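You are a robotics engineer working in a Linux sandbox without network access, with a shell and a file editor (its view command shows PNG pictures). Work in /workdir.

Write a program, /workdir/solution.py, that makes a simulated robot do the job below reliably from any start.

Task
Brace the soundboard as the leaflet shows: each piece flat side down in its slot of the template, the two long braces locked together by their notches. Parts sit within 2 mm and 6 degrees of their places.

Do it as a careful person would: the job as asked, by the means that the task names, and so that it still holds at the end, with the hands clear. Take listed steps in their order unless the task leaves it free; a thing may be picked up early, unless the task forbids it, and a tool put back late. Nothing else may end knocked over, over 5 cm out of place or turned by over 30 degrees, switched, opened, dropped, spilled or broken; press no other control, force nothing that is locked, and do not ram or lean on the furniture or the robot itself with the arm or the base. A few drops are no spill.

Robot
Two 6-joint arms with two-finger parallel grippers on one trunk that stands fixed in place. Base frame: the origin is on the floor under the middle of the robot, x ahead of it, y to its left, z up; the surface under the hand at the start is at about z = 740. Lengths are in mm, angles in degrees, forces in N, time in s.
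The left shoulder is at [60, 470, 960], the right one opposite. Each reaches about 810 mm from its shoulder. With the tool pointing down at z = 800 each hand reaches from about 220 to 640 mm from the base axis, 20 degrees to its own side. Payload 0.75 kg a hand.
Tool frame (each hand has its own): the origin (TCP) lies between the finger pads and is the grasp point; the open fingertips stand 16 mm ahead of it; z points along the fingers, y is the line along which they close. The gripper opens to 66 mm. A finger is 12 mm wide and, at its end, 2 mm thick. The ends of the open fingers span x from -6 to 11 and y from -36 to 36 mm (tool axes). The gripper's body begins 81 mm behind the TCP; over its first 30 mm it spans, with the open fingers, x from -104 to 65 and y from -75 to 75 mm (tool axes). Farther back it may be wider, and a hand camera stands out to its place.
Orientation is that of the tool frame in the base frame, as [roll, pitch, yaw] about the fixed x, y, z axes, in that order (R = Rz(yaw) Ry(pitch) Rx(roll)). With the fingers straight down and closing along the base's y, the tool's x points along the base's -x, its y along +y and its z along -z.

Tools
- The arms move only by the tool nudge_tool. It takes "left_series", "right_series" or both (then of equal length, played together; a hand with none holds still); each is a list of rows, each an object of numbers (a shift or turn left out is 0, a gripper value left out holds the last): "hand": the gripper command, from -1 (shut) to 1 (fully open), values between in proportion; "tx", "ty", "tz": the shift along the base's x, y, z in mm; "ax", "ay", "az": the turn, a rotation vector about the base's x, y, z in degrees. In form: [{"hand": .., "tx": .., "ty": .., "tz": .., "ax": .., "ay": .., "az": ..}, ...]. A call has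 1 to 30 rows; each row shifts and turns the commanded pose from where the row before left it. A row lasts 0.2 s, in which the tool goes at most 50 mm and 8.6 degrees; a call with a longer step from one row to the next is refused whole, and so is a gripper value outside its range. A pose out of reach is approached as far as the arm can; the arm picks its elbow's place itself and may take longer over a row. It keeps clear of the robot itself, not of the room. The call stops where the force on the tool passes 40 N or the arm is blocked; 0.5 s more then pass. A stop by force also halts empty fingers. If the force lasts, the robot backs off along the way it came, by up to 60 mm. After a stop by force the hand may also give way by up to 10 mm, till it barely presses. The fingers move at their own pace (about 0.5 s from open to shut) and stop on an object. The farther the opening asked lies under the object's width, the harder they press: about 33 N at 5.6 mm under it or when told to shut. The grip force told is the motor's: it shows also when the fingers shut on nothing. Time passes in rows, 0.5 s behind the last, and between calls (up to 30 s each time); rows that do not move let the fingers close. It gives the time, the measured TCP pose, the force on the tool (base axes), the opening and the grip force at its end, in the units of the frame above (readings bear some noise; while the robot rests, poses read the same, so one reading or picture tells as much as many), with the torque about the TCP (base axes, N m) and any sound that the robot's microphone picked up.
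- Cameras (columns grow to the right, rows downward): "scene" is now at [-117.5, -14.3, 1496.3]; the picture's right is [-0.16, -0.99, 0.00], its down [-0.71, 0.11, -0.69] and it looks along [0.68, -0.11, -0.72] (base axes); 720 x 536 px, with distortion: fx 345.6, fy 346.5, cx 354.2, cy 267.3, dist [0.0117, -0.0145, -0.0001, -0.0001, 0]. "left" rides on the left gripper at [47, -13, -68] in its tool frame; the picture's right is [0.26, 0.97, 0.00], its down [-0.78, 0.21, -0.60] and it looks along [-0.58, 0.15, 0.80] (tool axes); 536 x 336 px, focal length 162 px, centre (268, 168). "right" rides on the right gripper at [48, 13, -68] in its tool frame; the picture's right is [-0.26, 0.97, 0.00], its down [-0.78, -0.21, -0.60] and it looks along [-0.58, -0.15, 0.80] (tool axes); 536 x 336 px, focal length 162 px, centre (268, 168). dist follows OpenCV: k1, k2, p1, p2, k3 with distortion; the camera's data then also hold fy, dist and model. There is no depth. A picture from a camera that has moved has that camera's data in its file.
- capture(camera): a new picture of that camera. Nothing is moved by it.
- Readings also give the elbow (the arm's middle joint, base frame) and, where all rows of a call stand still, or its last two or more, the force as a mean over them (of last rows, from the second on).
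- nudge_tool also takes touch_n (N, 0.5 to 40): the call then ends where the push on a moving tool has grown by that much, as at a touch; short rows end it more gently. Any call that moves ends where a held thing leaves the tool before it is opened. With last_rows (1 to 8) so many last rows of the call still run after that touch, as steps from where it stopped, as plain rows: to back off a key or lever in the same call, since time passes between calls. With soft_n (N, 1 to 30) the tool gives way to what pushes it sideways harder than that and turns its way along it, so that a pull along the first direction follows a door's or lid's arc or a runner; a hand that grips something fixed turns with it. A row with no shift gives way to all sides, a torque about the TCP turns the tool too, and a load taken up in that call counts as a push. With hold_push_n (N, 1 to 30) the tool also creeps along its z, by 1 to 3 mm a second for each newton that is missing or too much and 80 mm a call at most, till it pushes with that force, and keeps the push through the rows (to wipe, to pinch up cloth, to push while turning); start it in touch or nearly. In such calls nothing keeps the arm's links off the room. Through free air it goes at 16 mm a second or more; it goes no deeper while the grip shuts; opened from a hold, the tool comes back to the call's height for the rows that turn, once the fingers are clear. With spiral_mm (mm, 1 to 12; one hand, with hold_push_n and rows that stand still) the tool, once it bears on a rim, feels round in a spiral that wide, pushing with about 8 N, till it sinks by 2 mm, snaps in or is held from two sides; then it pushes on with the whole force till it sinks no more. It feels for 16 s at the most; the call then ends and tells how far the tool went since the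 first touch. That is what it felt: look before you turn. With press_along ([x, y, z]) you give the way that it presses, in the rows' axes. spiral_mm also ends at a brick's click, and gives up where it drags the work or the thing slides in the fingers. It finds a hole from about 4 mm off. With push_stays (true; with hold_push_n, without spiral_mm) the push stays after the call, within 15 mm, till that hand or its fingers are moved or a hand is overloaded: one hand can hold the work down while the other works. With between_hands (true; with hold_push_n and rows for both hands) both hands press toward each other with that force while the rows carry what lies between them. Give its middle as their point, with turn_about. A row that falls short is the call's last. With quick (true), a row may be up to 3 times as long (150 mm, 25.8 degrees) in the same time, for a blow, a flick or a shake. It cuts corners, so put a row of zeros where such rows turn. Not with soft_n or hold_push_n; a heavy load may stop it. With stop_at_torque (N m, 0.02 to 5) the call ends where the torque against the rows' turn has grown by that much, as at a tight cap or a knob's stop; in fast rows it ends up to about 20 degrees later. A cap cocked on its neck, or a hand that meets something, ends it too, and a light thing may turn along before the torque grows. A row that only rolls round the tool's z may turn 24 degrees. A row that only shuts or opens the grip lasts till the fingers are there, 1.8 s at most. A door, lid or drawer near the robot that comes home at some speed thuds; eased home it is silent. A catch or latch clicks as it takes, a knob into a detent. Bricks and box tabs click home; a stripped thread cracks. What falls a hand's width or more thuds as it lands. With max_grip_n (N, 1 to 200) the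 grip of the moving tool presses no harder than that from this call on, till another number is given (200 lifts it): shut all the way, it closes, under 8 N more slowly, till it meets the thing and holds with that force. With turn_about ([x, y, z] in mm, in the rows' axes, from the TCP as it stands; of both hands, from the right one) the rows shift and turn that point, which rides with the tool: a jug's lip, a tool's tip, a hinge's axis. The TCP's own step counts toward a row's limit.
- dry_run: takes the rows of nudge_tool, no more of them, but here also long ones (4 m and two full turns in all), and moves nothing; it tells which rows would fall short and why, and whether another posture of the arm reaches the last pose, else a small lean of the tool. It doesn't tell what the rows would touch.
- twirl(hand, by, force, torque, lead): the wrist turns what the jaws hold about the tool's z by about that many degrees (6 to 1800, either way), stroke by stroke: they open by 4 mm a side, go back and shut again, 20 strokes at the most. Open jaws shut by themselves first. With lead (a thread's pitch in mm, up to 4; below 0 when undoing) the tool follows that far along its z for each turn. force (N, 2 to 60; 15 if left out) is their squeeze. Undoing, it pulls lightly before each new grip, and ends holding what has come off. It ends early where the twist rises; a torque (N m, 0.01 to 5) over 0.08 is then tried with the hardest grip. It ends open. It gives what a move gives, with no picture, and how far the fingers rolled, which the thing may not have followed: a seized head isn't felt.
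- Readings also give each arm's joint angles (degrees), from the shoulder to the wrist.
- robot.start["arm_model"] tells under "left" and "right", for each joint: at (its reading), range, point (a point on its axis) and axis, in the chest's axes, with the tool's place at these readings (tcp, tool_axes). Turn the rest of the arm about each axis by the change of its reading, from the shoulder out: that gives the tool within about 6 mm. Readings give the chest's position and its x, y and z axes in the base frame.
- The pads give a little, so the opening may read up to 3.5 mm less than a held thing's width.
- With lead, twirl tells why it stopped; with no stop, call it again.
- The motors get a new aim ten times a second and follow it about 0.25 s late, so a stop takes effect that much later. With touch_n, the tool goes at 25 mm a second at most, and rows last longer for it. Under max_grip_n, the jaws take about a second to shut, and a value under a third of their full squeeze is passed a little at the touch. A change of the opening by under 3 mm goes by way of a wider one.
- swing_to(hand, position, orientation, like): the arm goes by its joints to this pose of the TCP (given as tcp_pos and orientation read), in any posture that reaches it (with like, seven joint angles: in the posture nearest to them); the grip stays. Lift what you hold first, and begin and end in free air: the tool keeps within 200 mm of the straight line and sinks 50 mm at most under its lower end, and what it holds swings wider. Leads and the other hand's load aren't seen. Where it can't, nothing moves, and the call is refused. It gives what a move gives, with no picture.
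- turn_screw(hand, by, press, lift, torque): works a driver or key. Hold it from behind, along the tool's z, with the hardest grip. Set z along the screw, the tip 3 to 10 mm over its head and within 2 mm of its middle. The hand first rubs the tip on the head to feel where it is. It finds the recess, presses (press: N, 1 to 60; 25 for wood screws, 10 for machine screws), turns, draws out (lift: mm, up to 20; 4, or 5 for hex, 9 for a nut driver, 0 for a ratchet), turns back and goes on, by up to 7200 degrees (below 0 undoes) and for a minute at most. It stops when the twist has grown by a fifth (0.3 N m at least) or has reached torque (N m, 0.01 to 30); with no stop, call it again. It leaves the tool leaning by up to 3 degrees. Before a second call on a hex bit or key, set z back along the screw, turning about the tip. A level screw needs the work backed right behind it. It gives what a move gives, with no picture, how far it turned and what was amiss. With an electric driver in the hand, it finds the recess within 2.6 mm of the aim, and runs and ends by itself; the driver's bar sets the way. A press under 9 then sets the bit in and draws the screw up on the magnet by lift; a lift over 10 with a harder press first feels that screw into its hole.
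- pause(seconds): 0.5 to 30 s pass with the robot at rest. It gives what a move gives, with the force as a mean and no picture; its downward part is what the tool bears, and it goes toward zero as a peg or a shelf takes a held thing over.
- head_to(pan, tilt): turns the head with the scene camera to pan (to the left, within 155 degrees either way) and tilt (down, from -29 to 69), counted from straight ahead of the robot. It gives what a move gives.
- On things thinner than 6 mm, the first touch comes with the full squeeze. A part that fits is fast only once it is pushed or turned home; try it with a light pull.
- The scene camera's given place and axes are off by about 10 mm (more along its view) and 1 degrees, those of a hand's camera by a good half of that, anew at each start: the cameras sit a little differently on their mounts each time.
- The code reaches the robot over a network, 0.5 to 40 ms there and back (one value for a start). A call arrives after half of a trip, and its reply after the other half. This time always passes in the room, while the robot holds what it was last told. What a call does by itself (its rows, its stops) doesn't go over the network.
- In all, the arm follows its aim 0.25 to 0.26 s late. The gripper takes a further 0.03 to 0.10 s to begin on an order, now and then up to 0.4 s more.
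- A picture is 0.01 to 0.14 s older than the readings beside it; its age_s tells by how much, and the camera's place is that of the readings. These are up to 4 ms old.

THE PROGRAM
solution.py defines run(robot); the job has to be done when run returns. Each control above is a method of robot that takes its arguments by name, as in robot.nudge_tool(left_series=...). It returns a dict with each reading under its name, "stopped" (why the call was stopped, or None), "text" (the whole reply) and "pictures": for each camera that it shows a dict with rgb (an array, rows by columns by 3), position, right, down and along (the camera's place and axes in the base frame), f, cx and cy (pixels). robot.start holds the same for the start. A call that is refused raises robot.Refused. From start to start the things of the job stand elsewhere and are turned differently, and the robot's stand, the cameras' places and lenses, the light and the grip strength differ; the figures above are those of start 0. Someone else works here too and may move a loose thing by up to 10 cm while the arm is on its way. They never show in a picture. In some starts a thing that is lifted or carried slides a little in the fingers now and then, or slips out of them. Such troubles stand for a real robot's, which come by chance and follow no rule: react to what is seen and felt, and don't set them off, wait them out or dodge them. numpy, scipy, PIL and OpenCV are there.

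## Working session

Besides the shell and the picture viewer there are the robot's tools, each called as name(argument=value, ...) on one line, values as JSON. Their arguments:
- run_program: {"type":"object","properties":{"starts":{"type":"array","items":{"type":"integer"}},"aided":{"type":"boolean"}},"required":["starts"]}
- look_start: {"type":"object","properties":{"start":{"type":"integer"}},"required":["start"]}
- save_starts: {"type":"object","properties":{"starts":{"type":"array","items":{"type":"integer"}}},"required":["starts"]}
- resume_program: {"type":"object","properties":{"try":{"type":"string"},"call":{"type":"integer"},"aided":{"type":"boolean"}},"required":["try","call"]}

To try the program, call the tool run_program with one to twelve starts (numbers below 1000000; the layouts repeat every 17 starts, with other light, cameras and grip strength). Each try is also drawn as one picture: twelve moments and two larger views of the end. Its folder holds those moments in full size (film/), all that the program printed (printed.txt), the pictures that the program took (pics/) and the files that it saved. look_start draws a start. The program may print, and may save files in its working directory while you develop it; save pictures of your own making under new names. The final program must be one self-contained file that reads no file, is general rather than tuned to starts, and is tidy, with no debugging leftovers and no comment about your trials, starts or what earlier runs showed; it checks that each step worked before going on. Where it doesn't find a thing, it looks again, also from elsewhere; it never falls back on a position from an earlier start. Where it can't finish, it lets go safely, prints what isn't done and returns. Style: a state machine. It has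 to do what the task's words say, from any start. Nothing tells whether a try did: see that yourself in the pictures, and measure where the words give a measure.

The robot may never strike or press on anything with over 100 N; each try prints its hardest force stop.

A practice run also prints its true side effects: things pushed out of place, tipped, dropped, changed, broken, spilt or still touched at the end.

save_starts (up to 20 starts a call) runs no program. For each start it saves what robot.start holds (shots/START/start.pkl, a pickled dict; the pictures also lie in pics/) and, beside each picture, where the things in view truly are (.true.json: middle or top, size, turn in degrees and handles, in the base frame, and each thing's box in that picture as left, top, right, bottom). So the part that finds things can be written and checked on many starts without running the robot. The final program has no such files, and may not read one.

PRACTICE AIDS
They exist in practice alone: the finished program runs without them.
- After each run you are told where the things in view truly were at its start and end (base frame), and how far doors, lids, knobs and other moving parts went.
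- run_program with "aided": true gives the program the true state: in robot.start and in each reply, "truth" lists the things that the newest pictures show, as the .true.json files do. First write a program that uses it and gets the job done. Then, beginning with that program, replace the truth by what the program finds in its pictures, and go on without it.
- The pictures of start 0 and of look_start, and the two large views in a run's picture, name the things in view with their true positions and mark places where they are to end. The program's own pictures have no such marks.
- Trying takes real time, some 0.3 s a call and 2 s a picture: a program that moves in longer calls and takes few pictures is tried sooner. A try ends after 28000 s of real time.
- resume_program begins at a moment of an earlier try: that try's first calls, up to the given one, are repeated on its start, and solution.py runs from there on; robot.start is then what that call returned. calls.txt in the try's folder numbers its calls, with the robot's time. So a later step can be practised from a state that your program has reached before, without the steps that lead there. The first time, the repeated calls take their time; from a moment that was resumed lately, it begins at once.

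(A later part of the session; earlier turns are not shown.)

```bash
cd /workdir && cat src/g_arm.py src/j_plan.py
```

```text
# ----------------------------------------------------------------------------
# An arm. Its readings are off by a shift of its base, a turn of each joint and
# a slip of the camera's mount; these are learnt from views of the template.
# ----------------------------------------------------------------------------

ERROR_SIZE = np.r_[10, 10, 4, [3] * 6, [4] * 3, [0.6] * 3]
MODEL_SPREAD = spread_of(0.6, 0.6, 0.6, 0.17, 0.17, 0.17)
# A joint gives to a torque (N m a degree), and its friction (degrees) grows with the weight on it
STIFFNESS = np.array([1.4, 3.5, 3.5, 0.8, 1.2, 0.2])
FRICTION = np.array([0.28, 0.15, 0.28, 0.12, 0.13, 0.3])
ROW_SHIFT, ROW_TURN, MOST_ROWS = 45.0, 8.0, 30
SLIDING_FORCES = (1.5, 2.5, 3.5, 4.5, 6, 7.5, 9, 11)
FULLY_OPEN = 66.0
DOWN, NO_FORCE = np.array([0, 0, -1.0]), np.zeros(3)


class Trouble(Exception):
    """A step didn't work."""


class Arm:
    def __init__(self, rig, side):
        self.rig, self.side = rig, side
        self.error, self.doubt = np.zeros(15), np.diag(ERROR_SIZE ** 2)
        self.sightings, self.fingertips = [], None
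        self.correction = np.eye(4)
        self.load = self.hold = self.span = None
        self.trims, self.ways = np.zeros((2, 6)), np.zeros(6)
        self.pushing, self.contact = None, FINGERTIP
        self.command = self.read_pose

    def reading(self, name):
        return self.rig.reading[f"{self.side}_{name}"]

    @property
    def opening(self):
        return self.reading("opening")

    @property
    def read_pose(self):
        rotation = Rotation.from_euler("xyz", self.reading("orientation"), degrees=True).as_matrix()
        return frame(rotation, self.reading("tcp_pos"))

    @property
    def q(self):
        rounded, exact = np.delete(self.reading("joint angles"), 2), joints_for(self.side, self.read_pose)
        return exact if exact is not None and abs(exact - rounded).max() < 1 else rounded

    def tool_at(self, q, error=None):
        error = self.error if error is None else error
        return shift(*error[:3]) @ forward(self.side, q + error[3:9])

    def mount(self, error=None):
        return MOUNT[self.side] @ twist((self.error if error is None else error)[9:])

    def camera_at(self, q, error=None):
        return self.tool_at(q, error) @ self.mount(error)

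    @property
    def pose(self):
        """Where the tool truly is."""
        return self.correction @ self.tool_at(self.q)

    def solve(self, pose):
        """The readings with which the tool truly stands at this pose, and the room that this leaves the joints."""
        q = joints_for(self.side, shift(*-self.error[:3]) @ inverse(self.correction) @ pose)
        if q is None:
            return None, -np.inf
        q = q - self.error[3:9]
        return q, min(2 * (JOINT_MAX[1] - q[1]), 0.5 * (JOINT_MAX[5] - 8 - abs(q[5])), 100 - abs(q[0]),
                      q[2] - 20, 160 - q[2], 75 - abs(q[3]), q[4] - 10, 122 - q[4])

    def joints(self, pose, margin=0.0):
        q, room = self.solve(pose)
        return q if room > margin else None

    def lifted(self, q, height):
        """The readings with the tool that much higher; a stretched arm draws in for it."""
        pose = forward(self.side, q)
        wrist = pose[:3, 3] - HAND * pose[:3, 2] - shoulder(self.side)
        reach = max(norm(wrist), 585.0)
        inward = min(1.0, np.sqrt(max(reach ** 2 - (wrist[2] + height) ** 2, 0)) / norm(wrist[:2])) - 1
        return joints_for(self.side, shift(*inward * wrist[:2], height) @ pose)

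    def camera_spread(self):
        q = self.q
        camera = self.camera_at(q)
        slope = jacobian(lambda error: offset(camera, self.camera_at(q, error)), self.error)[1]
        return 2 * (slope @ self.doubt @ slope.T + MODEL_SPREAD)

    def learn(self, view):
        """Take a view that the template has located into the model of the arm's errors."""
        if (np.sqrt(np.diag(view.spread)) < [0.7, 0.7, 0.7, 0.2, 0.2, 0.2]).all():
            weights = np.linalg.cholesky(np.linalg.inv(view.spread + MODEL_SPREAD)).T
            apart = [sighting for sighting in self.sightings if abs(sighting[0] - view.q).max() > 4]
            self.sightings = apart + [(view.q, view.pose, weights)]
            self.refit()

    def refit(self):
        def misses(error):
            parts = [weights @ offset(seen, self.camera_at(q, error)) for q, seen, weights in self.sightings]
            if self.fingertips:
                view, points, pixels, normals = self.fingertips
                parts.append(((view.project(points, self.mount(error)) - pixels) * normals).sum(1) / 0.6)
            return np.concatenate(parts)

        prior = np.diag(ERROR_SIZE ** -2.0)
        for rounds in range(3 if len(self.sightings) < 8 else 1):
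            value, slope = jacobian(misses, self.error)
            weight = 1 / (1 + (value / 3) ** 2) if rounds or len(self.sightings) >= 8 else np.ones(len(value))
            self.doubt = np.linalg.inv((slope.T * weight) @ slope + prior)
            self.error = self.error - self.doubt @ (slope.T @ (weight * value) + prior @ self.error)

    def find_fingertips(self, views):
        """Learn the camera's mount from the fingertips, which stand still while the background changes."""
        view = copy.copy(views[0])
        view.rgb = np.percentile([each.rgb for each in views], 80, axis=0).astype(np.float32)
        for reach in (8, 5, 3, 2):
            view.pose = self.mount()
            edges = fingertip_edges(view, self.opening, reach)
            if edges:
                self.fingertips = (view, *edges)
                self.refit()

    def adopt(self, view):
        """Trust this view of the arm's own camera over the model, while the arm stays near."""
        self.correction = view.pose @ inverse(self.camera_at(view.q))

    def parts(self):
        pose = self.pose
        return ([apply(pose, part) for part in finger_parts(self.opening) + body_parts(self.side)]
                + [part + self.error[:3] for part in arm_parts(self.side, self.q + self.error[3:9])])

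    def grips(self):
        return abs(self.opening - self.span + 1.2) < 2.8

    def points(self):
        """Points all over the hand and its load, in the tool's frame."""
        points = np.vstack([finger_points(self.opening), body_points(self.side)])
        return np.vstack([points, apply(self.hold, self.load.shape.bulk)]) if self.load else points

    def solid(self):
        """Points all over the hand and the arm, to keep away from."""
        limbs = [filled(part, (12, 4, 4)) for part in self.parts()[-2:]]
        return cKDTree(np.vstack([apply(self.pose, self.points()), *limbs]))

    # Moving

    def lead(self, q, ways):
        """How far the joints' aims must lie from these readings, to reach them going these ways."""
        top, elbow, wrist, tool = (link[:3, 3] for link in links(self.side, q))
        out, weight = turn("z", SIDE[self.side] * q[0])[:3, 0], 0.8 * wrist + 0.2 * tool
        sag = np.array([0, (weight - top) @ out / 392, (weight - elbow) @ out / 520, 0, (tool - wrist) @ out / 700, 0])
        return ways * (FRICTION + 0.55 * abs(sag)) - sag + (self.trims * [ways < 0, ways > 0]).sum(0)

    def loaded(self, q, force):
        """How far the joints' aims must lead for the point of contact to push with this force."""
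        slope = jacobian(lambda angles: apply(forward(self.side, angles), self.contact), q)[1]
        return slope.T @ force / 1000 / DEG / STIFFNESS

    def aimed(self, aim):
        return forward(self.side, np.clip(aim, JOINT_MIN + [0, 0, 10, 0, 0, 0.5], JOINT_MAX - 0.2))

    def swing(self, q):
        """Go by the joints to these readings; this also fixes the commanded pose anew."""
        self.ways, self.pushing = np.sign(q - self.q) * (abs(q - self.q) > 0.03), None
        aim = q + self.lead(q, self.ways)
        command = self.aimed(aim)
        stopped = self.rig.call("swing_to", hand=self.side, position=command[:3, 3].tolist(),
                                orientation=Rotation.from_matrix(command[:3, :3]).as_euler("xyz", True).tolist(),
                                like=np.insert(aim, 2, 0).tolist())
        self.command = self.read_pose if stopped else command
        if stopped:
            raise Trouble(f"the {self.side} arm {stopped}")

    def play(self, commands):
        """Command these poses row by row."""
        rows, last = [], self.command
        for command in commands:
            step = difference(last, command)
            count = int(np.ceil(max(norm(step[:3]) / ROW_SHIFT, norm(step[3:]) / ROW_TURN, 1)))
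            rows += [dict(zip(("tx", "ty", "tz", "ax", "ay", "az"), map(float, step / count)))] * count
            last = command
        for done in range(0, len(rows), MOST_ROWS):
            stopped = self.rig.call("nudge_tool", **{f"{self.side}_series": rows[done:done + MOST_ROWS]})
            if stopped:
                self.swing(self.q)
                raise Trouble(f"the {self.side} arm {stopped}")
        self.command = last

    def follow(self, path, forces=None):
        """Go on from the first of these readings; with forces, the shoulder bears down unless the path clearly rises."""
        commands = []
        for i in range(1, len(path)):
            ahead = path[min(i + 2, len(path) - 1)] - path[max(i - 2, 0)]
            self.ways = np.where(abs(ahead) > 0.03, np.sign(ahead), self.ways)
            if forces and ahead[1] > -0.6:
                self.ways[1] = 1
            push = self.loaded(path[i], forces[i]) if forces else 0
            commands.append(self.aimed(path[i] + self.lead(path[i], self.ways) + push))
        self.play(commands + commands[-1:])

    def move(self, path):
        self.ways, self.pushing, self.contact = np.zeros(6), None, FINGERTIP
        self.follow([self.q, *path])
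        if abs(path[-1] - self.q).max() > 2:
            self.swing(path[-1])

    def line(self, pose, pace):
        """Joint readings along the straight way to a pose, pace mm to a row."""
        start = self.pose
        step = difference(start, pose)
        count = int(np.ceil(max(norm(step[:3]), 3 * norm(step[3:])) / pace)) + 1
        path = [self.joints(moved(start, step * part), -6) for part in eased(count)]
        if any(q is None for q in path):
            raise Trouble(f"the {self.side} arm can't reach there")
        return path

    def glide(self, pose, pace=8.0, within=None, tries=5):
        """Go straight to a pose; with within, correct till the fingertips are that near."""
        path = self.line(pose, pace)
        self.move(path)
        for _ in range(tries if within else 0):
            miss = difference(self.pose @ shift(*FINGERTIP), pose @ shift(*FINGERTIP))
            if norm(miss[:3]) < within and norm(miss[3:]) < 0.5 * within:
                break
            self.swing(path[-1])
            self.trims = np.clip(self.trims + 0.3 * (path[-1] - self.q) * [self.ways < 0, self.ways > 0], -0.25, 0.25)

    def rise(self, height):
        self.move([self.lifted(self.q, height * part) for part in eased(int(height / 3.5) + 1)])

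    def press(self, stations):
        """Go through stations of (pose, force, rows) in touch with the work, pushing with those forces."""
        pose, force = self.pushing or (self.pose, NO_FORCE)
        path, forces = [self.joints(pose, -20)], [force]
        self.ways = self.ways * bool(self.pushing)
        for next_pose, next_force, rows in stations:
            for part in np.arange(1, rows + 1) / rows:
                path.append(self.joints(moved(pose, part * difference(pose, next_pose)), -6))
                forces.append(force + part * (next_force - force))
            pose, force = next_pose, np.asarray(next_force, float)
        if any(q is None for q in path):
            raise Trouble(f"the {self.side} arm can't reach there")
        self.follow(path, forces)
        self.pushing = pose, force

    def slid(self, tool, step):
        """The pose with the fingertips a step aside. The wrist, which has the least friction, takes them in or out."""
        wrist = apply(tool, (0, 0, -HAND))
        out, lever = unit((wrist - shoulder(self.side)) * [1, 1, 0]), apply(tool, FINGERTIP) - wrist
        outward = (step @ out) * out
        rise = -(outward @ lever) / lever[2]
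        swivel = twist(np.r_[wrist, np.cross(lever, outward - rise * DOWN) / (lever @ lever) / DEG]) @ shift(*-wrist)
        return shift(*step - outward + max(rise, 0) * DOWN) @ swivel @ tool

    def slide(self, tool, step, way, force, done=lambda: False):
        """Push on one way, harder and harder, till the point of contact is a step from its place at a pose or meets a
        wall about there. Gives the force that keeps it there."""
        for more in SLIDING_FORCES:
            self.press([(self.slid(tool, step), force + more * way, 3 if more > 2 else 5)])
            if (step - self.astray(tool)) @ way < 0.2 * more - 0.3 or done():
                break
        debug("slid %.1f" % more, self.rig, self, getattr(self, "goal", tool) if self.load else tool)
        return force + np.clip(more - 3.5, 0, 4) * way

    def ease(self):
        """Stop pushing, but for a light bearing down; friction keeps the joints where they are."""
        self.ways, self.pushing = np.zeros(6), None
        self.follow([self.q] * 2, [DOWN] * 2)

    def astray(self, tool):
        """How far the point of contact is from its place at this pose."""
        return apply(self.pose, self.contact) - apply(tool, self.contact)

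    def set_fingers(self, opening):
        row = {"hand": float(np.clip(2 * opening / FULLY_OPEN - 1, -1, 1))}
        self.rig.call("nudge_tool", **{f"{self.side}_series": [row, {"tx": 0}, {"tx": 0}]})


def eased(count):
    """The shares of a way after each of so many rows, slow at both ends."""
    time = np.arange(1, count + 1) / count
    return time - 0.8 * np.sin(2 * np.pi * time) / (2 * np.pi)


def tool_pose(tip, heading, pitch=0.0, lean=0.0):
    """The tool with its fingertips at tip. Its camera looks toward heading, where pitch turns the fingers too;
    lean turns them to the left of that."""
    return flat_pose(*tip, heading) @ turn("x", lean) @ turn("y", -pitch) @ POINTING_DOWN @ shift(*-FINGERTIP)


# ----------------------------------------------------------------------------
# Choosing a hand and a grip. What one grip can't carry to its slot is set down
# on the way, where either hand can take it again.
# ----------------------------------------------------------------------------

TAKING_GAP, NARROW_GAP, LEAVING_GAP = 13.0, 8.0, 5.0
DIP, THIN_DIP = 3.0, 12.0
RELAY_COST = 3.0
PITCHES = (-24, -12, 0, 10, 20, 28, 35, 41, 46, 50)
# Where the arm can't reach with a small piece upright, it lets it go leaning, and the piece falls back by itself
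LAST_LEANS = (0, 13.5, 17, 20, 23, 26, 29, 32)

# The tool's pose in the piece's frame before the fingers close, their opening, and their lean against the piece
Approach = namedtuple("Approach", "tool opening lean")
# The slot is None for a stop on the way; the goal is the piece's pose there, and it is let go with that lean
Move = namedtuple("Move", "grip approach slot goal lean")
# A spot on a piece's top, and the tool's pose with its shut fingertips there, both in the piece's frame
Touch = namedtuple("Touch", "spot tool")


class Grip:
    """How a hand holds a piece, by its sides or by its ends: the tool's pose in the piece's frame.
    A low grip reaches down to the piece's foot; only a thin piece can be put in its slot from one."""

    def __init__(self, arm, shape, along, heading, pitch, low=False):
        self.arm, self.shape, self.along, self.heading, self.pitch = arm, shape, along, heading, pitch
        by_ends, self.low, self.last_lean = heading % 180 > 0, low or shape.thin, 0
        self.span, self.inserts = shape.length if by_ends else shape.width, not low
        self.may_skew = shape.small and not by_ends and (low or pitch < 30)
        self.tip = np.array([along, 3 * np.sin(heading * DEG), (1.2 if self.low else 5.5) + 5 * abs(np.sin(pitch * DEG))])
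        self.pose = tool_pose(self.tip, heading, pitch)
        handy = 0.5 * shape.length if shape.thin or low else 0.2 * shape.length - 3.5
        self.cost = ((pitch - 8) / 28) ** 2 + (along / handy) ** 2 + low + by_ends

    def leans(self, roll):
        """The leans against a piece with this roll that the fingers may come with."""
        if self.shape.thin and abs(roll) > 25:
            return -0.45 * roll, -0.6 * roll
        return (0,) if self.low else (0, -10, 10, -18, 18, -25, 25, -31, 31)

    def approach(self, skew, lean, gap):
        """A piece may be taken askew: the closing fingers bring it into line."""
        deeper = shift(z=-self.shape.thin * self.span / 2 * abs(np.tan(lean * DEG)))
        tool = deeper @ shift(*self.tip) @ turn("z", skew) @ turn("x", lean) @ shift(*-self.tip) @ self.pose
        return Approach(tool, round((self.span + 17 * abs(np.sin(skew * DEG))) / np.cos(skew * DEG) + gap), lean)


class EdgeGrip(Grip):
    """A thin piece that leans steeply is held by its faces at the upper edge, and later left to fall flat."""

    def __init__(self, arm, shape, along, heading, pitch, side):
        super().__init__(arm, shape, along, heading, pitch, True)
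        self.span, self.last_lean = shape.height, 55 * side
        self.tip = np.array([along, side * (shape.width / 2 - 7), shape.height / 2])
        self.pose = shift(*self.tip) @ turn("x", -90 * side) @ tool_pose((0, 0, 0), heading, pitch)

    def leans(self, roll):
        return np.sign(roll) * np.array([0, 10, 18])


def grips_for(arm, shape, roll):
    alongs = ((-40, -20, 0) if shape.notch else (-8, 0, 8) if shape.small
              else (-30, -20, -10, 0, 10, 20, 30) if shape.thin else (-24, -12, 0, 12, 24))
    grips = [Grip(arm, shape, *way) for way in product(alongs, (0, 180), PITCHES)]
    if shape.small:
        grips += [Grip(arm, shape, *way, True) for way in product((-16, -8, 0, 8, 16), (0, 180), PITCHES[5:])]
        grips += [Grip(arm, shape, 0, *way, True) for way in product((90, 270), PITCHES[4:8])]
    if shape.thin and abs(roll) > 36:
        grips += [EdgeGrip(arm, shape, *way, np.sign(roll)) for way in product(alongs, (0, 180), PITCHES[:6])]
    return grips


def roll_of(pose):
    return np.arcsin(pose[2, 1]) / DEG


def low_corner(shape, lean, pitch):
    return np.array([np.sign(pitch) * shape.length / 2, -np.sign(lean) * shape.width / 2, 0])


def tipped(shape, lean=0.0, pitch=0.0):
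    """A piece tipped onto the edge or the corner that the two turns bring down."""
    corner = low_corner(shape, lean, pitch)
    return shift(*corner) @ turn("x", lean) @ turn("y", pitch) @ shift(*-corner)


def misfit(shape, pose, goal):
    """How far a piece's lower corners are off their places along and across, their heights, lowest first, and its roll."""
    corners, local = shape.corners[::2], inverse(goal) @ pose
    miss = apply(local, corners) - corners
    return *abs(miss[:, :2]).max(0), np.sort(miss[:, 2]), abs(roll_of(local))


def dips(shape, tool, last_lean):
    """The leans and pitches that bring one corner of a held piece down first."""
    lean = 8.0 if shape.notch == "down" else np.arctan((2.0 if shape.thin else 1.3) / (shape.width - 1.6)) / DEG
    leans = [np.sign(last_lean) * max(lean, abs(last_lean))] if last_lean else [lean, -lean]
    if shape.thin:
        levers = [(end, shape.length / 2 - end * apply(tool, FINGERTIP)[0]) for end in (1, -1)]
        pitches = [end * np.arcsin(THIN_DIP / lever) / DEG for end, lever in levers if lever > 0.33 * shape.length]
    else:
        pitches = [0] if shape.notch == "down" else np.array([DIP, -DIP]) / shape.length / DEG
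    return [(lean, pitch) for lean in leans for pitch in pitches]


class Planner:
    """Finds the cheapest next move of a piece toward a slot; shunned are grips that have failed."""

    def __init__(self, rig, piece, slot, shunned=()):
        self.rig, self.piece, self.slot = rig, piece, slot
        self.shape = shape = piece.shape
        self.relief = rig.relief(piece)
        self.grips = [grip for arm in rig.arms for grip in grips_for(arm, shape, roll_of(piece.pose))]
        for grip, failed in product(self.grips, shunned):
            if failed.arm is grip.arm and abs(failed.along - grip.along) < 11:
                grip.cost += 1 + (failed.pitch == grip.pitch)
        self.goals = [rig.template.slot(slot) @ turn("z", yaw) for yaw in ((0,) if shape.notch else (0, 180))]
        self.ends = {grip: self.inserting(grip) for grip in self.grips}

    def awkwardness(self, arm, tool, opening, slack=0.5):
        """The cost of a pose of the tool; the fingertips may be planned into what is known by the slack."""
        room, relief = arm.solve(tool)[1], self.relief
        if room < 1:
            return np.inf
        fingers, wider = (apply(tool, finger_points(opening + more)) for more in (0, 6))
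        over_body = relief.over(relief.near, apply(tool, body_points(arm.side))).min()
        if relief.over(relief.known, fingers).min() < -slack or over_body < 5:
            return np.inf
        crowded = (relief.over(relief.likely, fingers) < -0.5).sum() + 0.5 * (relief.over(relief.likely, wider) < -0.5).sum()
        return 6 / room + 8 / over_body + (0.08 if self.shape.thin else 0.02) * crowded

    def taking(self, grip, pose, square=False):
        """The least cost of taking the piece at a pose, and the approach for it."""
        shape, roll = self.shape, roll_of(pose)
        slotted = FLOOR_Z - 1.5 < pose[2, 3] < FLOOR_Z + SLOT_DEPTH - 0.5 or abs(roll) > 8
        skews = (0, -15, 15, -30, 30, -45, 45) if grip.may_skew and not (square or slotted) else (0,)
        leans = (0,) if square else grip.leans(roll)
        best = np.inf, None
        for cost, skew, lean, gap in sorted(((skew / 25) ** 2 + (lean / 10) ** 2 + extra, skew, lean, gap) for skew in skews
                                            for lean in leans for gap, extra in ((TAKING_GAP, 0), (NARROW_GAP, 2))):
            if cost < best[0]:
                approach = grip.approach(skew, lean, gap)
                slack = (shape.height - 2.2 if shape.thin else 0.5 + 0.1 * abs(roll)) + 0.15 * abs(lean)
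                cost += self.awkwardness(grip.arm, pose @ approach.tool, approach.opening, slack)
                best = min(best, (cost, approach), key=first)
        return best

    def inserting(self, grip):
        """The least cost of putting the piece in its slot, the goal, and the lean that it takes."""
        shape, best = self.shape, (np.inf, None, 0)
        for lean in () if not grip.inserts else np.outer(LAST_LEANS, (1, -1)).flat if shape.small else (0,):
            for goal in self.goals:
                for way in dips(shape, grip.pose, 0) if shape.thin else [(lean, 0)]:
                    cost = (max(abs(lean) - 9, 0) / 6) ** 2 + (way[1] / 20) ** 2
                    if cost < best[0]:
                        cost += self.awkwardness(grip.arm, goal @ tipped(shape, *way) @ grip.pose, grip.span + LEAVING_GAP)
                        best = min(best, (cost, goal, lean), key=first)
        return best

    def resting_places(self):
        """Poses on the bench before the board, or on the template, where the piece would lie flat."""
        shape, ground = self.shape, self.rig.ground
        for x in range(-200, 121, 40):
            for y in (-190, -120, -90, -60):
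                for yaw in range(0, 360 if shape.notch else 180, 45):
                    pose = self.rig.template.pose @ flat_pose(x, y, 0, yaw)
                    cells = ground.cells(apply(pose, shape.bulk * (1 + 5 / shape.high)))
                    heights = self.relief.likely[cells] - SLOT_DEPTH * ground.slots[cells]
                    top = heights.max()
                    if (top in (BENCH_Z, FLOOR_Z + SLOT_DEPTH) and ground.bench[cells].all()
                            and (heights == top).mean() > (0.75 if shape.thin else 0.99)):
                        yield raised(pose, top - FLOOR_Z)

    def stops(self, takes):
        """The moves to a resting place with one of these (cost, grip, approach), and their costs as far as the slot."""
        onward = [grip for grip in self.grips if self.ends[grip][0] < np.inf]
        for place in self.resting_places():
            rest = min((grip.cost + self.ends[grip][0] + self.taking(grip, place, True)[0] for grip in onward), default=np.inf)
            for cost, grip, approach in takes if rest < np.inf else []:
                tool = place @ tipped(self.shape, grip.last_lean) @ grip.pose
                cost += RELAY_COST + rest + self.awkwardness(grip.arm, tool, grip.span + LEAVING_GAP)
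                yield cost, Move(grip, approach, None, place, grip.last_lean)

    def takes(self):
        """The ways to take the piece where it is: cost, grip and approach."""
        ways = [(grip, *self.taking(grip, self.piece.pose)) for grip in self.grips]
        return [(cost + grip.cost, grip, approach) for grip, cost, approach in ways if cost < np.inf]

    def best(self):
        """The cost and the move, or None for it."""
        takes, moves = self.takes(), [(np.inf, None)]
        moves += [(cost + self.ends[grip][0], Move(grip, approach, self.slot, *self.ends[grip][1:]))
                  for cost, grip, approach in takes if not (self.shape.thin and approach.lean)]
        if min(map(first, moves)) > RELAY_COST + min(map(first, takes), default=np.inf):
            moves += self.stops(takes)
        return min(moves, key=first)

    def touching(self):
        """For a piece that is nearly in its slot: its goal, a hand and a touch to press it home with; else None."""
        shape, pose, ways = self.shape, self.piece.pose, [(np.inf, None)]
        goal = min(self.goals, key=lambda goal: misfit(shape, pose, goal)[0])
        along, across, heights, roll = misfit(shape, pose, goal)
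        if along > 6 or across > 4.5 or heights[0] > (1.5 if shape.thin else 4) or roll > 29:
            return None
        x = 0.2 * shape.length * np.clip(pose[2, 0] * shape.length / 2, -1, 1)
        if shape.notch:
            x = NOTCH_AT if shape.notch == "down" else x * (abs(x - NOTCH_AT) > 14)
        spot = np.array([x, 0, shape.top(x)])
        for arm in self.rig.arms:
            bearing = np.arctan2(*(apply(pose, spot) - shoulder(arm.side))[1::-1]) / DEG
            for pitch in (10, 18, 26, 34, 42):
                tool = tool_pose(apply(pose, spot), bearing, pitch) @ shift(-TIP_HALF_WIDTH)
                cost = (pitch / 20) ** 2 + self.awkwardness(arm, tool, 0)
                ways.append((cost, (goal, arm, Touch(spot, inverse(pose) @ tool))))
        return min(ways, key=first)[1]

    def aside(self, move=None):
        """The move that sets the piece down, from the grip of the move that is under way if there is one; or None."""
        takes = [(0, move.grip, move.approach)] if move else self.takes()
        return min([(np.inf, None), *self.stops(takes)], key=first)[1]

    def steadying(self, arm, stations):
        """A grip near an end of the piece, and the approach, clear of the other hand at these poses; or None."""
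        other, ways = cKDTree(np.vstack([apply(pose, self.rig.other(arm).points()) for pose in stations])), [(np.inf, None)]
        for way in product((-135, -120, -105, 105, 120, 135), (0, 180), range(-32, 44, 3)):
            grip = Grip(arm, self.shape, *way, True)
            approach = grip.approach(0, 0, TAKING_GAP)
            tool = self.piece.pose @ approach.tool
            cost = grip.cost + self.awkwardness(arm, tool, approach.opening, SLOT_DEPTH)
            if cost < np.inf:
                apart = other.query(np.vstack([apply(raised(tool, height), arm.points()) for height in (0, 30)]))[0].min()
                if apart > HANDS_APART - 4:
                    ways.append((cost + 80 / apart + 20 / self.shape.top(grip.along), (grip, approach)))
        return min(ways, key=first)[1]
```

```bash
cd /workdir && cat src/f_piece.py src/i_rig.py; cat tmp/dbg.py; cat tmp/lg.sh; ls runs | tail -14
```

```text
# ----------------------------------------------------------------------------
# The pieces. A piece's frame lies in the middle of its flat side; x runs along
# it (to the notch, where it has one) and z up. It is known by the outline of
# its upper face, which is the brightest thing about.
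# ----------------------------------------------------------------------------

NOTCH_WIDTH, NOTCH_DEPTH = 9.0, 8.0


class Shape:
    """A bar whose upper face follows a profile of (x, height)."""

    def __init__(self, width, profile, notch=None):
        self.profile = np.array(profile, float)
        length, self.height = 2 * self.profile[-1, 0], self.profile[:, 1].max()
        self.length, self.width, self.notch = length, width, notch
        self.high = np.array([length / 2, width / 2, self.height])
        self.low = self.high * [-1, -1, 0]
        self.corners = box(self.low, self.high)
        self.bulk = filled(self.corners, (int(length / 6), 3, 2))
        self.thin, self.small = bool(self.height < 8), bool(length < 60)
        x, y = np.reshape(np.meshgrid(np.linspace(-0.5, 0.5, int(length)) * length,
                                      np.linspace(-0.5, 0.5, int(width) + 6) * width), (2, -1))
        self.skin = np.c_[x, y, self.top(x)]
        along = np.linspace(1.5 - length / 2, length / 2 - 1.5, int(np.clip(length / 2, 24, 110)))
        if notch == "up":
            along = along[abs(along - NOTCH_AT) > NOTCH_WIDTH / 2 + 1.5]
        across = np.linspace(1.3 - width / 2, width / 2 - 1.3, max(5, int(width / 2)))
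        rims = [(along, sign * width / 2, (0, sign)) for sign in (1, -1)]
        rims += [(sign * length / 2, across, (sign, 0)) for sign in (1, -1)]
        x, y, ox, oy = np.hstack([np.broadcast_arrays(x, y, *out) for x, y, out in rims])
        rise = (self.top(0.999 * x + 0.01) - self.top(0.999 * x - 0.01)) / 0.02
        self.points = np.c_[x, y, self.top(x)]
        self.faces = unit(np.c_[-rise, 0 * x, 1 + 0 * x])
        self.outwards = unit(np.c_[ox, oy, ox * rise])
        self.tangents = np.cross(self.faces, self.outwards)
        self.at_end = ox != 0
        # For the coarse search: two to four stretches of each side, and the two ends
        stretches = 4 if length > 150 else 2
        group = np.where(self.at_end, 2 * stretches + (ox > 0), (x / length + 0.5) * stretches // 1 + stretches * (oy > 0))
        self.coarse = np.array([np.flatnonzero(group == g)[np.linspace(0, (group == g).sum() - 1, 5).round().astype(int)]
                                for g in range(2 * stretches + 2)])

    def top(self, x):
        return np.interp(x, *self.profile.T)

    def showing(self, view, pose, others):
        """The outline's points that ought to show past the other pieces: their numbers, pixels and normals."""
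        points, axes = apply(pose, self.points), pose[:3, :3].T
        pixels, normals, scale = view.normals(points, self.tangents @ axes, self.outwards @ axes)
        rays = unit(apply(inverse(pose), view.eye) - self.points)
        keep = ((rays * self.faces).sum(1) > 0.15) & view.sees(pixels)
        keep &= scale * np.where(self.at_end, self.length, self.width) > 2.2
        for other in others:
            back = inverse(other.pose)
            keep &= ~behind_box(other.shape.low - 0.5, other.shape.high + 0.5, apply(back, view.eye), apply(back, points))
        return np.flatnonzero(keep), pixels[keep], normals[keep]

    def contrast(self, view, poses, blur=0.0):
        """For each pose and each stretch of the outline: how far it is paler inside than out, and how much shows."""
        index = self.coarse.ravel()
        step = max(1.3, (1.4 + blur) * norm(poses[0, :3, 3] - view.eye) / view.focal[0])
        inward = np.minimum(step, np.where(self.at_end, 6, self.width / 2))[index, None]
        points = np.vstack([self.points[index] - inward * self.outwards[index],
                            self.points[index] + (step + 0.5) * self.outwards[index]])
        local = inverse(view.pose) @ poses
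        pixels = view.lens(points @ local[:, :3, :3].transpose(0, 2, 1) + local[:, None, :3, 3])
        pale, woody, seen = sample(view.layers(blur), pixels).reshape(len(poses), 2, -1, 3).transpose(3, 1, 0, 2)
        rays = unit(local[:, :3, 3])
        facing = -(rays[:, :, None] * local[:, :3, :3]).sum(1) @ self.faces[index].T
        shows = seen.min(0) * ramp(facing, 0.05, 0.25)
        value = np.tanh((pale[0] - pale[1]) / 0.3)
        value = np.minimum(value, value * woody[0]) * shows
        return [part.reshape(len(poses), -1, 5).mean(2) for part in (value, shows)]

    def merit(self, views, poses, blur=0.0):
        """How well each pose explains the views, from below 0 up to 1."""
        value, shows = np.sum([self.contrast(view, poses, blur) for view in views], axis=0)
        stretches = (value + 0.3 * 0.25) / (shows + 0.25)
        return 0.6 * stretches.mean(1) + 0.4 * stretches.min(1)

    def blur(self, spread):
        """How unsure the places of the piece's corners are with this spread of its pose, in mm."""
        levers = np.array([self.high[1:].max(), self.high[0], self.high[0]])
        return norm(np.sqrt(np.diag(spread)) * np.r_[1, 1, 1, DEG * levers])

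    def doubt(self, camera, pose, spread, others):
        """The blur that would be left after one more view."""
        index, _, normals = self.showing(camera, pose, others)
        slope = camera.slopes(apply(pose, self.points[index]), normals, pose)
        return self.blur(np.linalg.inv(slope.T @ slope / 1.5 ** 2 + np.linalg.inv(spread)))

    def match(self, view, pose, reach, others):
        """The numbers of the outline's points that are found, where, the normals, and how many ought to show."""
        index, pixels, normals = self.showing(view, pose, others)
        places = np.arange(-reach - 1.5, reach + 1.51, 0.25)
        green = sample(view.rgb[..., 1], pixels[:, None] + places[:, None] * normals[:, None])
        bright = np.maximum(green[:, :-12], green[:, 2:-10])
        brightest = bright.max(1, keepdims=True, initial=1)
        fall = (green[:, 4:-8] - green[:, 8:-4]) * ramp(bright / brightest, 0.65, 0.92)
        place, height = strongest_step(fall, places[6:-6], reach)
        found = height > 7
        return index[found], (pixels + place[:, None] * normals)[found], normals[found], len(index)


def tapered(length, height, taper=1.0, end=None):
    half, end = length / 2, end or height
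    return (-half, end), (taper - half, height), (half - taper, height), (half, end)


LONG_PROFILE = ((-146, 4), (-98.5, 12.1), (-59.5, 10), (-13.5, 16), (96, 16), (146, 4))
SHAPES = {
    "bridge plate": Shape(32, tapered(84, 4.4)),
    "notched long brace": Shape(8, LONG_PROFILE, "up"),
    "lapped long brace": Shape(8, LONG_PROFILE, "down"),
    "long tone bar": Shape(8, tapered(196, 13, 42, 4)),
    "short tone bar": Shape(8, tapered(140, 13, 39, 4)),
    "finger brace": Shape(7, tapered(44, 11, 12.4, 4)),
    "flat neck brace": Shape(18, tapered(120, 6)),
    "thick cross bar": Shape(11, tapered(170, 17, 42, 7)),
}


def notch_pixels(camera, pose):
    """Two lines along a long brace: past where a notch on top would show, and past where one below would."""
    side, along = np.sign(apply(inverse(pose), camera.eye)[1]), NOTCH_AT + np.arange(-15, 15.1)
    return camera.project(apply(pose, [[(x, y, z) for x in along] for y, z in ((-2 * side, 16), (4 * side, 2.5))]))


def notch_contrasts(view, pose):
    """How far the colour changes on each of those lines."""
    return [max(min(norm(colours[i - 2:i + 3].mean(0) - colours[i + k - 2:i + k + 3].mean(0)) for k in (-8, 8))
                for i in range(11, 20)) for colours in np.log(sample(view.rgb, notch_pixels(view, pose)) + 5)]


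class Piece:
    """A piece, where it was last seen, and the slot that it has been put in."""

    def __init__(self, kind, pose):
        self.kind, self.pose, self.slot = kind, pose, None
        self.views, self.told_apart, self.handled = [], False, False

    @property
    def shape(self):
        return SHAPES[self.kind]


def candidates(shape, views, places, stances, count):
    """Likely poses of a piece, best first, with their merits. Its middle is over one of the places."""
    view, poses = views[0], []
    pale, woody, seen = view.layers(0).transpose(2, 0, 1)
    across = 2 * int((shape.width + 16) * view.focal[0] / norm(places.mean(0) - view.eye)) + 3
    standing_out = (pale - cv2.erode(blurred(pale, 1), np.ones((across, across))) > 0.3) & (woody > 0.4)
    possible = cv2.dilate((standing_out | (seen < 0.5)).astype(np.float32), np.ones((2, 2)))
    spine = np.linspace(-0.42, 0.42, 9) * shape.length
    spine = np.c_[spine, 0 * spine, shape.top(spine)]
    for stance in stances:
        middles = places[sample(possible, view.project(places + [0, 0, apply(stance, spine[4])[2]])) > 0.5]
        for yaw in np.arange(0, 360 if shape.notch else 180, min(8, 400 / shape.length)):
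            turned = turn("z", yaw) @ stance
            keep = sample(possible, view.project(middles[:, None] + apply(turned, spine))).mean(1) > 0.85
            poses.append(np.tile(turned, (keep.sum(), 1, 1)))
            poses[-1][:, :3, 3] += middles[keep]
    poses = np.concatenate(poses)
    blur = 2 if len(stances) > 2 else 0
    merits = np.concatenate([shape.merit(views, poses[i:i + 4000], blur) for i in range(0, len(poses), 4000)] + [[]])
    found = []
    while len(found) < count and len(poses) and merits.max() > 0.1:
        best = poses[np.argmax(merits)]
        free = 1.0 if blur else 0.002
        spread = spread_of(2, 1.5, 3 * free, 8 * free, 5 * free, 200 / shape.length)
        found.append(settle(shape, views, best, spread, (2, 2, 1, 1, 1, 0, 0, 0) if blur else (0, 0, 0, 0)))
        near = inverse(best) @ poses
        apart = (abs(near[:, :2, 3]) > [0.3 * shape.length, 8]).any(1) | (abs(near[:, 1, 1]) < 0.94)
        poses, merits = poses[apart], merits[apart]
    return sorted(found, key=lambda entry: -entry[1])


def settle(shape, views, pose, spread, blurs=(3, 3, 2, 2, 1, 1, 0, 0, 0), seed=0):
    """The best pose about a given one, and its merit. The spread is in the piece's own axes."""
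    step = anneal(lambda steps, blur: shape.merit(views, pose @ twists(steps), blur), spread, blurs, seed)
    pose = pose @ twist(step)
    return pose, float(shape.merit(views, pose[None])[0])


class Fit:
    """A piece's pose fitted to the edges in some views, whose own poses may give a little."""

    def __init__(self, shape, views, start, prior, spread, others=(), reaches=(3, 2, 1.5, 1.5)):
        self.shape, self.pose, self.views = shape, start, [copy.copy(view) for view in views]
        size = 6 + 7 * len(views)
        known = block_diag(np.linalg.inv(spread), *[block_diag(np.linalg.inv(view.spread), 25) for view in views])
        swell = np.zeros(len(views))
        for reach in reaches:
            matches = [shape.match(view, self.pose, reach, others) for view in self.views]
            for _ in range(2):
                misses, slopes = zip(*[self.misses(i, *match[:3], swell[i], size) for i, match in enumerate(matches)])
                miss, slope = np.concatenate(misses), np.vstack(slopes)
                weight = 1 / (1 + (3 * miss / reach) ** 2) ** 2 / 0.4 ** 2
                state = np.concatenate([offset(prior, self.pose)] + [
                    np.r_[offset(given.pose, view.pose), s] for given, view, s in zip(views, self.views, swell)])
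                scatter = np.linalg.inv((slope.T * weight) @ slope + known)
                step = -scatter @ (slope.T @ (weight * miss) + known @ state)
                self.pose = self.pose @ twist(step[:6])
                for view, part in zip(self.views, step[6:].reshape(-1, 7)):
                    view.pose = view.pose @ twist(part[:6])
                swell += step[12::7]
        self.spread = scatter[:6, :6]
        self.strain = float(state @ known @ state)
        self.hits = [match[0][abs(miss) < 0.6] for match, miss in zip(matches, misses)]
        self.shown = [match[3] for match in matches]
        self.share = sum(map(len, self.hits)) / max(sum(self.shown), 10)
        self.worth = self.share - 0.004 * self.strain

    def misses(self, number, index, pixels, normals, swell, size):
        view = self.views[number]
        points = apply(self.pose, self.shape.points[index])
        miss = ((view.project(points) - pixels) * normals).sum(1)
        slope = np.zeros((len(index), size))
        slope[:, :6] = view.slopes(points, normals, self.pose)
        slope[:, 6 + 7 * number:12 + 7 * number] = -view.slopes(points, normals, view.pose)
        slope[:, 12 + 7 * number] = 1
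        return miss + swell, slope


# ----------------------------------------------------------------------------
# The robot as a whole: looking, and finding a way through the air
# ----------------------------------------------------------------------------

TRAVEL_GAP = 20.0
HANDS_APART = 28.0
PARKED = {side: tool_pose((270, -455 * sign, 1030), 0) for side, sign in SIDE.items()}
DRAWING_IN = np.array([0, -0.9, 1, 0, -0.1, 0])
# Stations over the template, as seen from a shoulder: bearing, radius, height, heading, pitch, lean
OVERVIEWS = ((-9, 500, 830, 0, 10, 0), (9, 500, 830, 0, 10, 0), (0, 600, 830, 0, 20, 0))
LESSONS = ((0, 560, 900, 0, 10, 0), (-12, 620, 860, 0, 25, 0), (10, 540, 840, -60, 0, -10),
           (-10, 540, 840, 60, 0, 10), (0, 660, 830, 0, 35, 0), (0, 470, 900, 0, 15, 15), (0, 570, 830, 140, 0, 0))


class Rig:
    def __init__(self, robot):
        self.robot, self.reading = robot, robot.start
        self.arms = [Arm(self, side) for side in SIDE]
        self.template = self.ground = self.scene = self.first_scene = None
        self.pieces = []

    def call(self, name, **arguments):
        """Use one of the robot's controls; what it says where it stopped early."""
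        try:
            self.reading = getattr(self.robot, name)(**arguments)
        except self.robot.Refused as refusal:
            raise Trouble(f"{name} was refused: {refusal}")
        return self.reading["stopped"]

    def other(self, arm):
        return self.arms[arm is self.arms[0]]

    def nearest(self, point):
        return min(self.arms, key=lambda arm: norm(point - shoulder(arm.side)))

    def standing(self, without=None):
        held = [arm.load for arm in self.arms]
        return [piece for piece in self.pieces if piece is not without and piece not in held]

    def long_brace(self, notch):
        return next((piece for piece in self.pieces if piece.shape.notch == notch), None)

    def neighbours(self, piece):
        return [other for other in self.standing(piece) if norm((other.pose - piece.pose)[:3, 3]) < 250]

    def relief(self, without=None):
        return Relief(self.ground, self.standing(without))

    # Looking

    def look_over_bench(self):
        """A picture of the whole bench with the arms out of the way; False where the template doesn't show."""
        for arm in self.arms:
            self.park(arm)
        picture = self.robot.capture(camera="scene")["pictures"]["scene"]
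        if self.template:
            scene = View("scene", picture, self.scene.pose, self.scene.spread, self.gains)
        else:
            scene = View("scene", picture, given_pose(picture), None)
            self.template = Template.search(scene)
            if not self.template:
                return False
            self.gains = self.template.gains(scene)
            scene.balance(self.gains)
            self.first_scene = scene
        scene.hidden = shadow(scene, self.arms[0].parts() + self.arms[1].parts())
        self.scene, self.ground = scene, Ground(self.template, scene, self.first_scene)
        return True

    def blind_spots(self, camera, arm, tool, opening):
        return shadow(camera, [apply(tool, part) for part in finger_parts(opening)] + self.other(arm).parts())

    def look(self, arm):
        """A view of a hand's camera, set right by the template where that shows."""
        picture = self.robot.capture(camera=arm.side)["pictures"][arm.side]
        view = View(arm.side, picture, arm.camera_at(arm.q), arm.camera_spread())
        view.q = arm.q
        view.hidden = self.blind_spots(view, arm, arm.tool_at(arm.q), arm.opening)
        view.covered = shadow(view, [apply(piece.pose, piece.shape.corners) for piece in self.standing()]
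                              + [apply(each.pose @ each.hold, each.load.shape.corners) for each in self.arms if each.load])
        self.template.filled = [piece.slot for piece in self.pieces if piece.slot]
        if self.template.locate(view, 3 if len(arm.sightings) < 4 else 1):
            arm.learn(view)
        self.ground.carve(view)
        return view

    def tour(self, arm, stations):
        """Views of the template from those stations that the arm can get to."""
        foot = shoulder(arm.side) * [1, 1, 0]
        toward = np.arctan2(*(self.template.pose[:3, 3] - foot)[1::-1]) / DEG
        views = []
        self.park(self.other(arm))
        for bearing, radius, height, heading, pitch, lean in stations:
            tip = foot + apply(turn("z", toward + bearing), [radius, 0, height])
            path = self.route(arm, tool_pose(tip, toward + heading * SIDE[arm.side], pitch, lean), self.relief(), 30)
            if path:
                arm.move(path)
                views.append(self.look(arm))
        return views

    def calibrate(self, arm):
        views = self.tour(arm, LESSONS)
        if len(arm.sightings) < 3:
            raise Trouble(f"the {arm.side} hand's camera doesn't find the template")
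        arm.find_fingertips(views)

    def view_of(self, arm, piece, spread, suits=lambda camera: True):
        """Look at a piece from the place that tells most about it, among those that suit; None if there is none."""
        shape, pose, others = piece.shape, piece.pose, self.neighbours(piece)
        relief, points, other_arm, choices = self.relief(), arm.points(), self.other(arm).solid(), []
        middle, foot = apply(pose, shape.high * [0, 0, 0.6]), shoulder(arm.side)
        for heading in np.arctan2(*(middle - foot)[1::-1]) / DEG + np.arange(-120, 121, 24):
            for pitch, aside in ((0, 20), (15, 25), (30, 20), (32, 28)):
                for distance in np.array([0, 40, 90, 150]) + max(100, 0.45 * shape.length):
                    tool = tool_pose((0, 0, 0), heading, pitch)
                    sight = (tool @ turn("y", -aside))[:3, 2]
                    tool = shift(*middle - distance * sight - (tool @ arm.mount())[:3, 3]) @ tool
                    camera = Camera(self.robot.start["pictures"][arm.side], tool @ arm.mount())
                    if (arm.joints(tool, 2) is not None and relief.over(relief.near, apply(tool, points)).min() > 14
                            and other_arm.query(apply(tool, points))[0].min() > HANDS_APART):
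                        camera.hidden = self.blind_spots(camera, arm, tool, arm.opening)
                        if suits(camera):
                            choices.append((shape.doubt(camera, pose, spread, others), tool))
                        break
        for _, tool in sorted(choices, key=lambda choice: choice[0]):
            path = self.route(arm, tool, relief)
            if path:
                arm.move(path)
                return self.look(arm)
        return None

    # Moving

    def route(self, arm, pose, relief, least=-np.inf):
        """Joint readings that lead up, across and down to a pose; None where there is no way."""
        arm.correction = np.eye(4)
        start, goal, points, other_arm = arm.q, arm.joints(pose, -4), arm.points(), self.other(arm).solid()
        if goal is None or relief.over(relief.near, apply(pose, points)).min() < least:
            return None

        def apart(q):
            near = np.r_[apply(arm.tool_at(q), points[::4]), filled(arm_parts(arm.side, q)[0], (8, 3, 3))]
            return min(other_arm.query(near, distance_upper_bound=HANDS_APART)[0].min(), HANDS_APART)

        ways = []
        for drawn_in in (0, 10, 22, 36):
            across = detour(start, goal, drawn_in)
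            lifts = [TRAVEL_GAP - relief.over(relief.near, apply(arm.tool_at(q), points)).min() for q in across]
            lifts = ndimage.uniform_filter1d(ndimage.maximum_filter1d(np.maximum(lifts, 0), 5), 5)
            ways.append((lifts.max() + 2 * drawn_in, across, lifts))
        closest = min(apart(start) - 3, apart(goal) - 3, HANDS_APART - 4)
        for _, across, lifts in sorted(ways, key=first):
            path = ([arm.lifted(start, lifts[0] * part) for part in eased(int(lifts[0] / 9 + 1.9))]
                    + [arm.lifted(q, lift) for q, lift in zip(across, lifts)]
                    + [arm.lifted(goal, lifts[-1] * (1 - part)) for part in eased(int(lifts[-1] / 7 + 1.9))])
            if lifts.max() < 150 and all(q is not None and apart(q) > max(closest, 8) for q in path):
                return path
        return None

    def travel(self, arm, pose):
        path = self.route(arm, pose, self.relief())
        if not path:
            raise Trouble(f"the {arm.side} arm finds no way")
        arm.move(path)

    def park(self, arm):
        """Take an arm out of the way; where it finds no way, the other goes first, or it draws in."""
        if not self.ground:
            arm.swing(arm.joints(PARKED[arm.side]))
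            return
        for mover in (arm, self.other(arm), arm):
            if norm((arm.pose - PARKED[arm.side])[:3, 3]) < 50:
                return
            path = None if mover.load and mover is not arm else self.route(mover, PARKED[mover.side], self.relief())
            if path:
                mover.move(path)
        if not path:
            arm.move([arm.q + part * 15 * DRAWING_IN for part in eased(8)])
            self.travel(arm, PARKED[arm.side])


def detour(start, goal, drawn_in):
    """Joint readings from start to goal; the arm draws in by so many degrees before it goes across."""
    corners = [start, *(q + drawn_in * min(1, max(0, 130 - q[2]) / 50) * DRAWING_IN for q in (start, goal)), goal]
    lengths = np.r_[0, np.cumsum(abs(np.diff(corners, axis=0)).max(1) + 1e-6)]
    along = np.r_[0, eased(int(lengths[-1] / 4) + 3)] * lengths[-1]
    path = np.array([np.interp(along, lengths, joint) for joint in np.transpose(corners)]).T
    return np.vstack([start, ndimage.uniform_filter1d(path, 3, axis=0)[1:-1], goal])




import pickle, time
np.set_printoptions(precision=2, suppress=True, linewidth=220)
LOG = []; CALLS = []
_print = print
def print(*a):
    with open("log.txt", "a") as f: _print(*a, file=f)
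    if str(a[0]).startswith(("Not done", "All pieces", "cpu")): _print(*a)
def debug(tag, rig, arm, goal):
    print("  %-8s" % tag, offset(goal, arm.pose @ arm.hold if arm.load else arm.pose), "F", np.array(arm.reading("contact_force")), "open", arm.opening, "call", NCALL[0])
def debug_check(piece, fit, goal, sideways, heights):
    print("  CHECK", piece.kind, "side %.1f" % sideways, heights, "blur %.2f" % piece.shape.blur(fit.spread), "share %.2f" % fit.share, len(fit.views), offset(goal, fit.pose))
NCALL = [0]
class Spy:
    def __init__(self, robot): self._r = robot
    def __getattr__(self, name):
        v = getattr(self._r, name)
        if name in ("start", "Refused"): return v
        def f(**kw):
            NCALL[0] += 1; r = v(**kw)
            if r.get("stopped"): print("STOP", NCALL[0], name, r["stopped"])
            elif "sound" in r.get("text", "").lower() or "thud" in r.get("text", ""): print("SOUND", NCALL[0], [l for l in r["text"].split("\n") if "sound" in l.lower() or "thud" in l])
            return r
        return f
_measure = measure
NPIC = [0]
def draw(fit, tag):
    ims = []
    for v in fit.views:
        k = 3; px = v.project(apply(fit.pose, fit.shape.points)); c = np.clip(np.median(px, 0), [110, 70], v.size - [110, 70]).astype(int)
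        if fit.shape.length > 100: k = 1.25; im = v.raw; o = np.zeros(2)
        else: im = v.raw[c[1] - 70:c[1] + 70, c[0] - 110:c[0] + 110]; o = c - [110, 70]
        im = cv2.resize(np.uint8(im[..., ::-1]), None, fx=k, fy=k, interpolation=cv2.INTER_CUBIC)
        for p in (px - o) * k: cv2.circle(im, (int(p[0]), int(p[1])), 0, (255, 0, 0), -1)
        im = cv2.resize(im, (660, 420)); cv2.putText(im, "%s %s %.2f" % (tag, v.name, fit.share), (3, 16), 0, .5, (0, 255, 255), 1); ims.append(im)
    NPIC[0] += 1; cv2.imwrite("fit%03d.jpg" % NPIC[0], np.hstack(ims[-4:]))
def measure(rig, piece, views, expected, spread):
    for v in views:
        if not hasattr(v, "u8"): v.u8, v.hid = np.uint8(v.raw), v.hidden > 0
    LOG.append(dict(kind=piece.kind, expected=expected, spread=spread, others=[(o.kind, o.pose) for o in rig.standing(piece)], T=rig.template.pose,
                    views=[dict(name=v.name, raw=v.u8, pose=v.pose, spread=v.spread, hidden=v.hid, located=v.located, f=v.focal[0], c=v.centre) for v in views]))
    fit = _measure(rig, piece, views, expected, spread)
    draw(fit, piece.kind)
    print("  fit%03d" % NPIC[0], piece.kind, offset(expected, fit.pose), "sd", np.sqrt(np.diag(fit.spread)), "hits", [len(h) for h in fit.hits], fit.shown, "share %.2f strain %.0f" % (fit.share, fit.strain), [int(v.located) for v in views])
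    return fit
_take = take
def take(rig, piece, move):
    g = move.grip
    print("TAKE", piece.kind, piece.pose[:3, 3].round(1), "yaw %.0f tilt %.0f" % (yaw_of(piece.pose), np.arccos(piece.pose[2, 2]) / DEG), g.arm.side, "along", g.along, "heading", g.heading, "pitch", g.pitch, "open", move.approach.opening, "askew", offset(g.pose, move.approach.tool)[3:].round(), "->", move.slot or move.goal[:3, 3].round(), "lean", move.lean, "call", NCALL[0], "t", rig.reading["clock"], "cpu %.0f wall %.0f" % (time.process_time(), time.time() - T0))
    return _take(rig, piece, move)
_nc = notch_contrasts
def notch_contrasts(view, pose):
    r = _nc(view, pose); print("  notch test", np.array(r)); return r
T0 = time.time()
ONLY = None
if ONLY:
    Job.open_slots = lambda self: [n for n in ONLY if all(p.slot != n for p in self.rig.pieces)]
    _choose = Job.choose
    def choose(self):
        far = [p for p in self.rig.pieces if p.pose[0, 3] > 740 and p.kind == "finger brace"]
        if far: self.piece = far[0]; return self.examine
        return _choose(self)
    Job.choose = choose
_press_home = press_home
def press_home(rig, piece, goal, arm, touch):
    print("PRESS", piece.kind, arm.side, touch.spot, offset(goal, piece.pose), "call", NCALL[0])
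    return _press_home(rig, piece, goal, arm, touch)
def run(robot):
    try: Job(Spy(robot)).run()
    except Exception:
        import traceback; print("CRASH", traceback.format_exc()); raise
    finally: pickle.dump(LOG, open("log.pkl", "wb")); print("cpu %.0f wall %.0f" % (time.process_time(), time.time() - T0))
grep -E "^(TAKE|PRESS|Setback|STOP|SOUND|Not done|All |NOTE|CRASH)|^  (${2:-XXX})" /workdir/runs/$1/log.txt | sed -E 's/ t [0-9.]+ cpu.*//; s/ askew \[0. 0. 0.\]//; s/  +/ /g' | cut -c1-${3:-170} | uniq -c | sed -E 's/^ +1 //'
019_start83
019_start99
020_start119
020_start120
020_start121
020_start122
020_start123
020_start125
020_start127
020_start128
020_start129
020_start131
020_start133
020_start134
```

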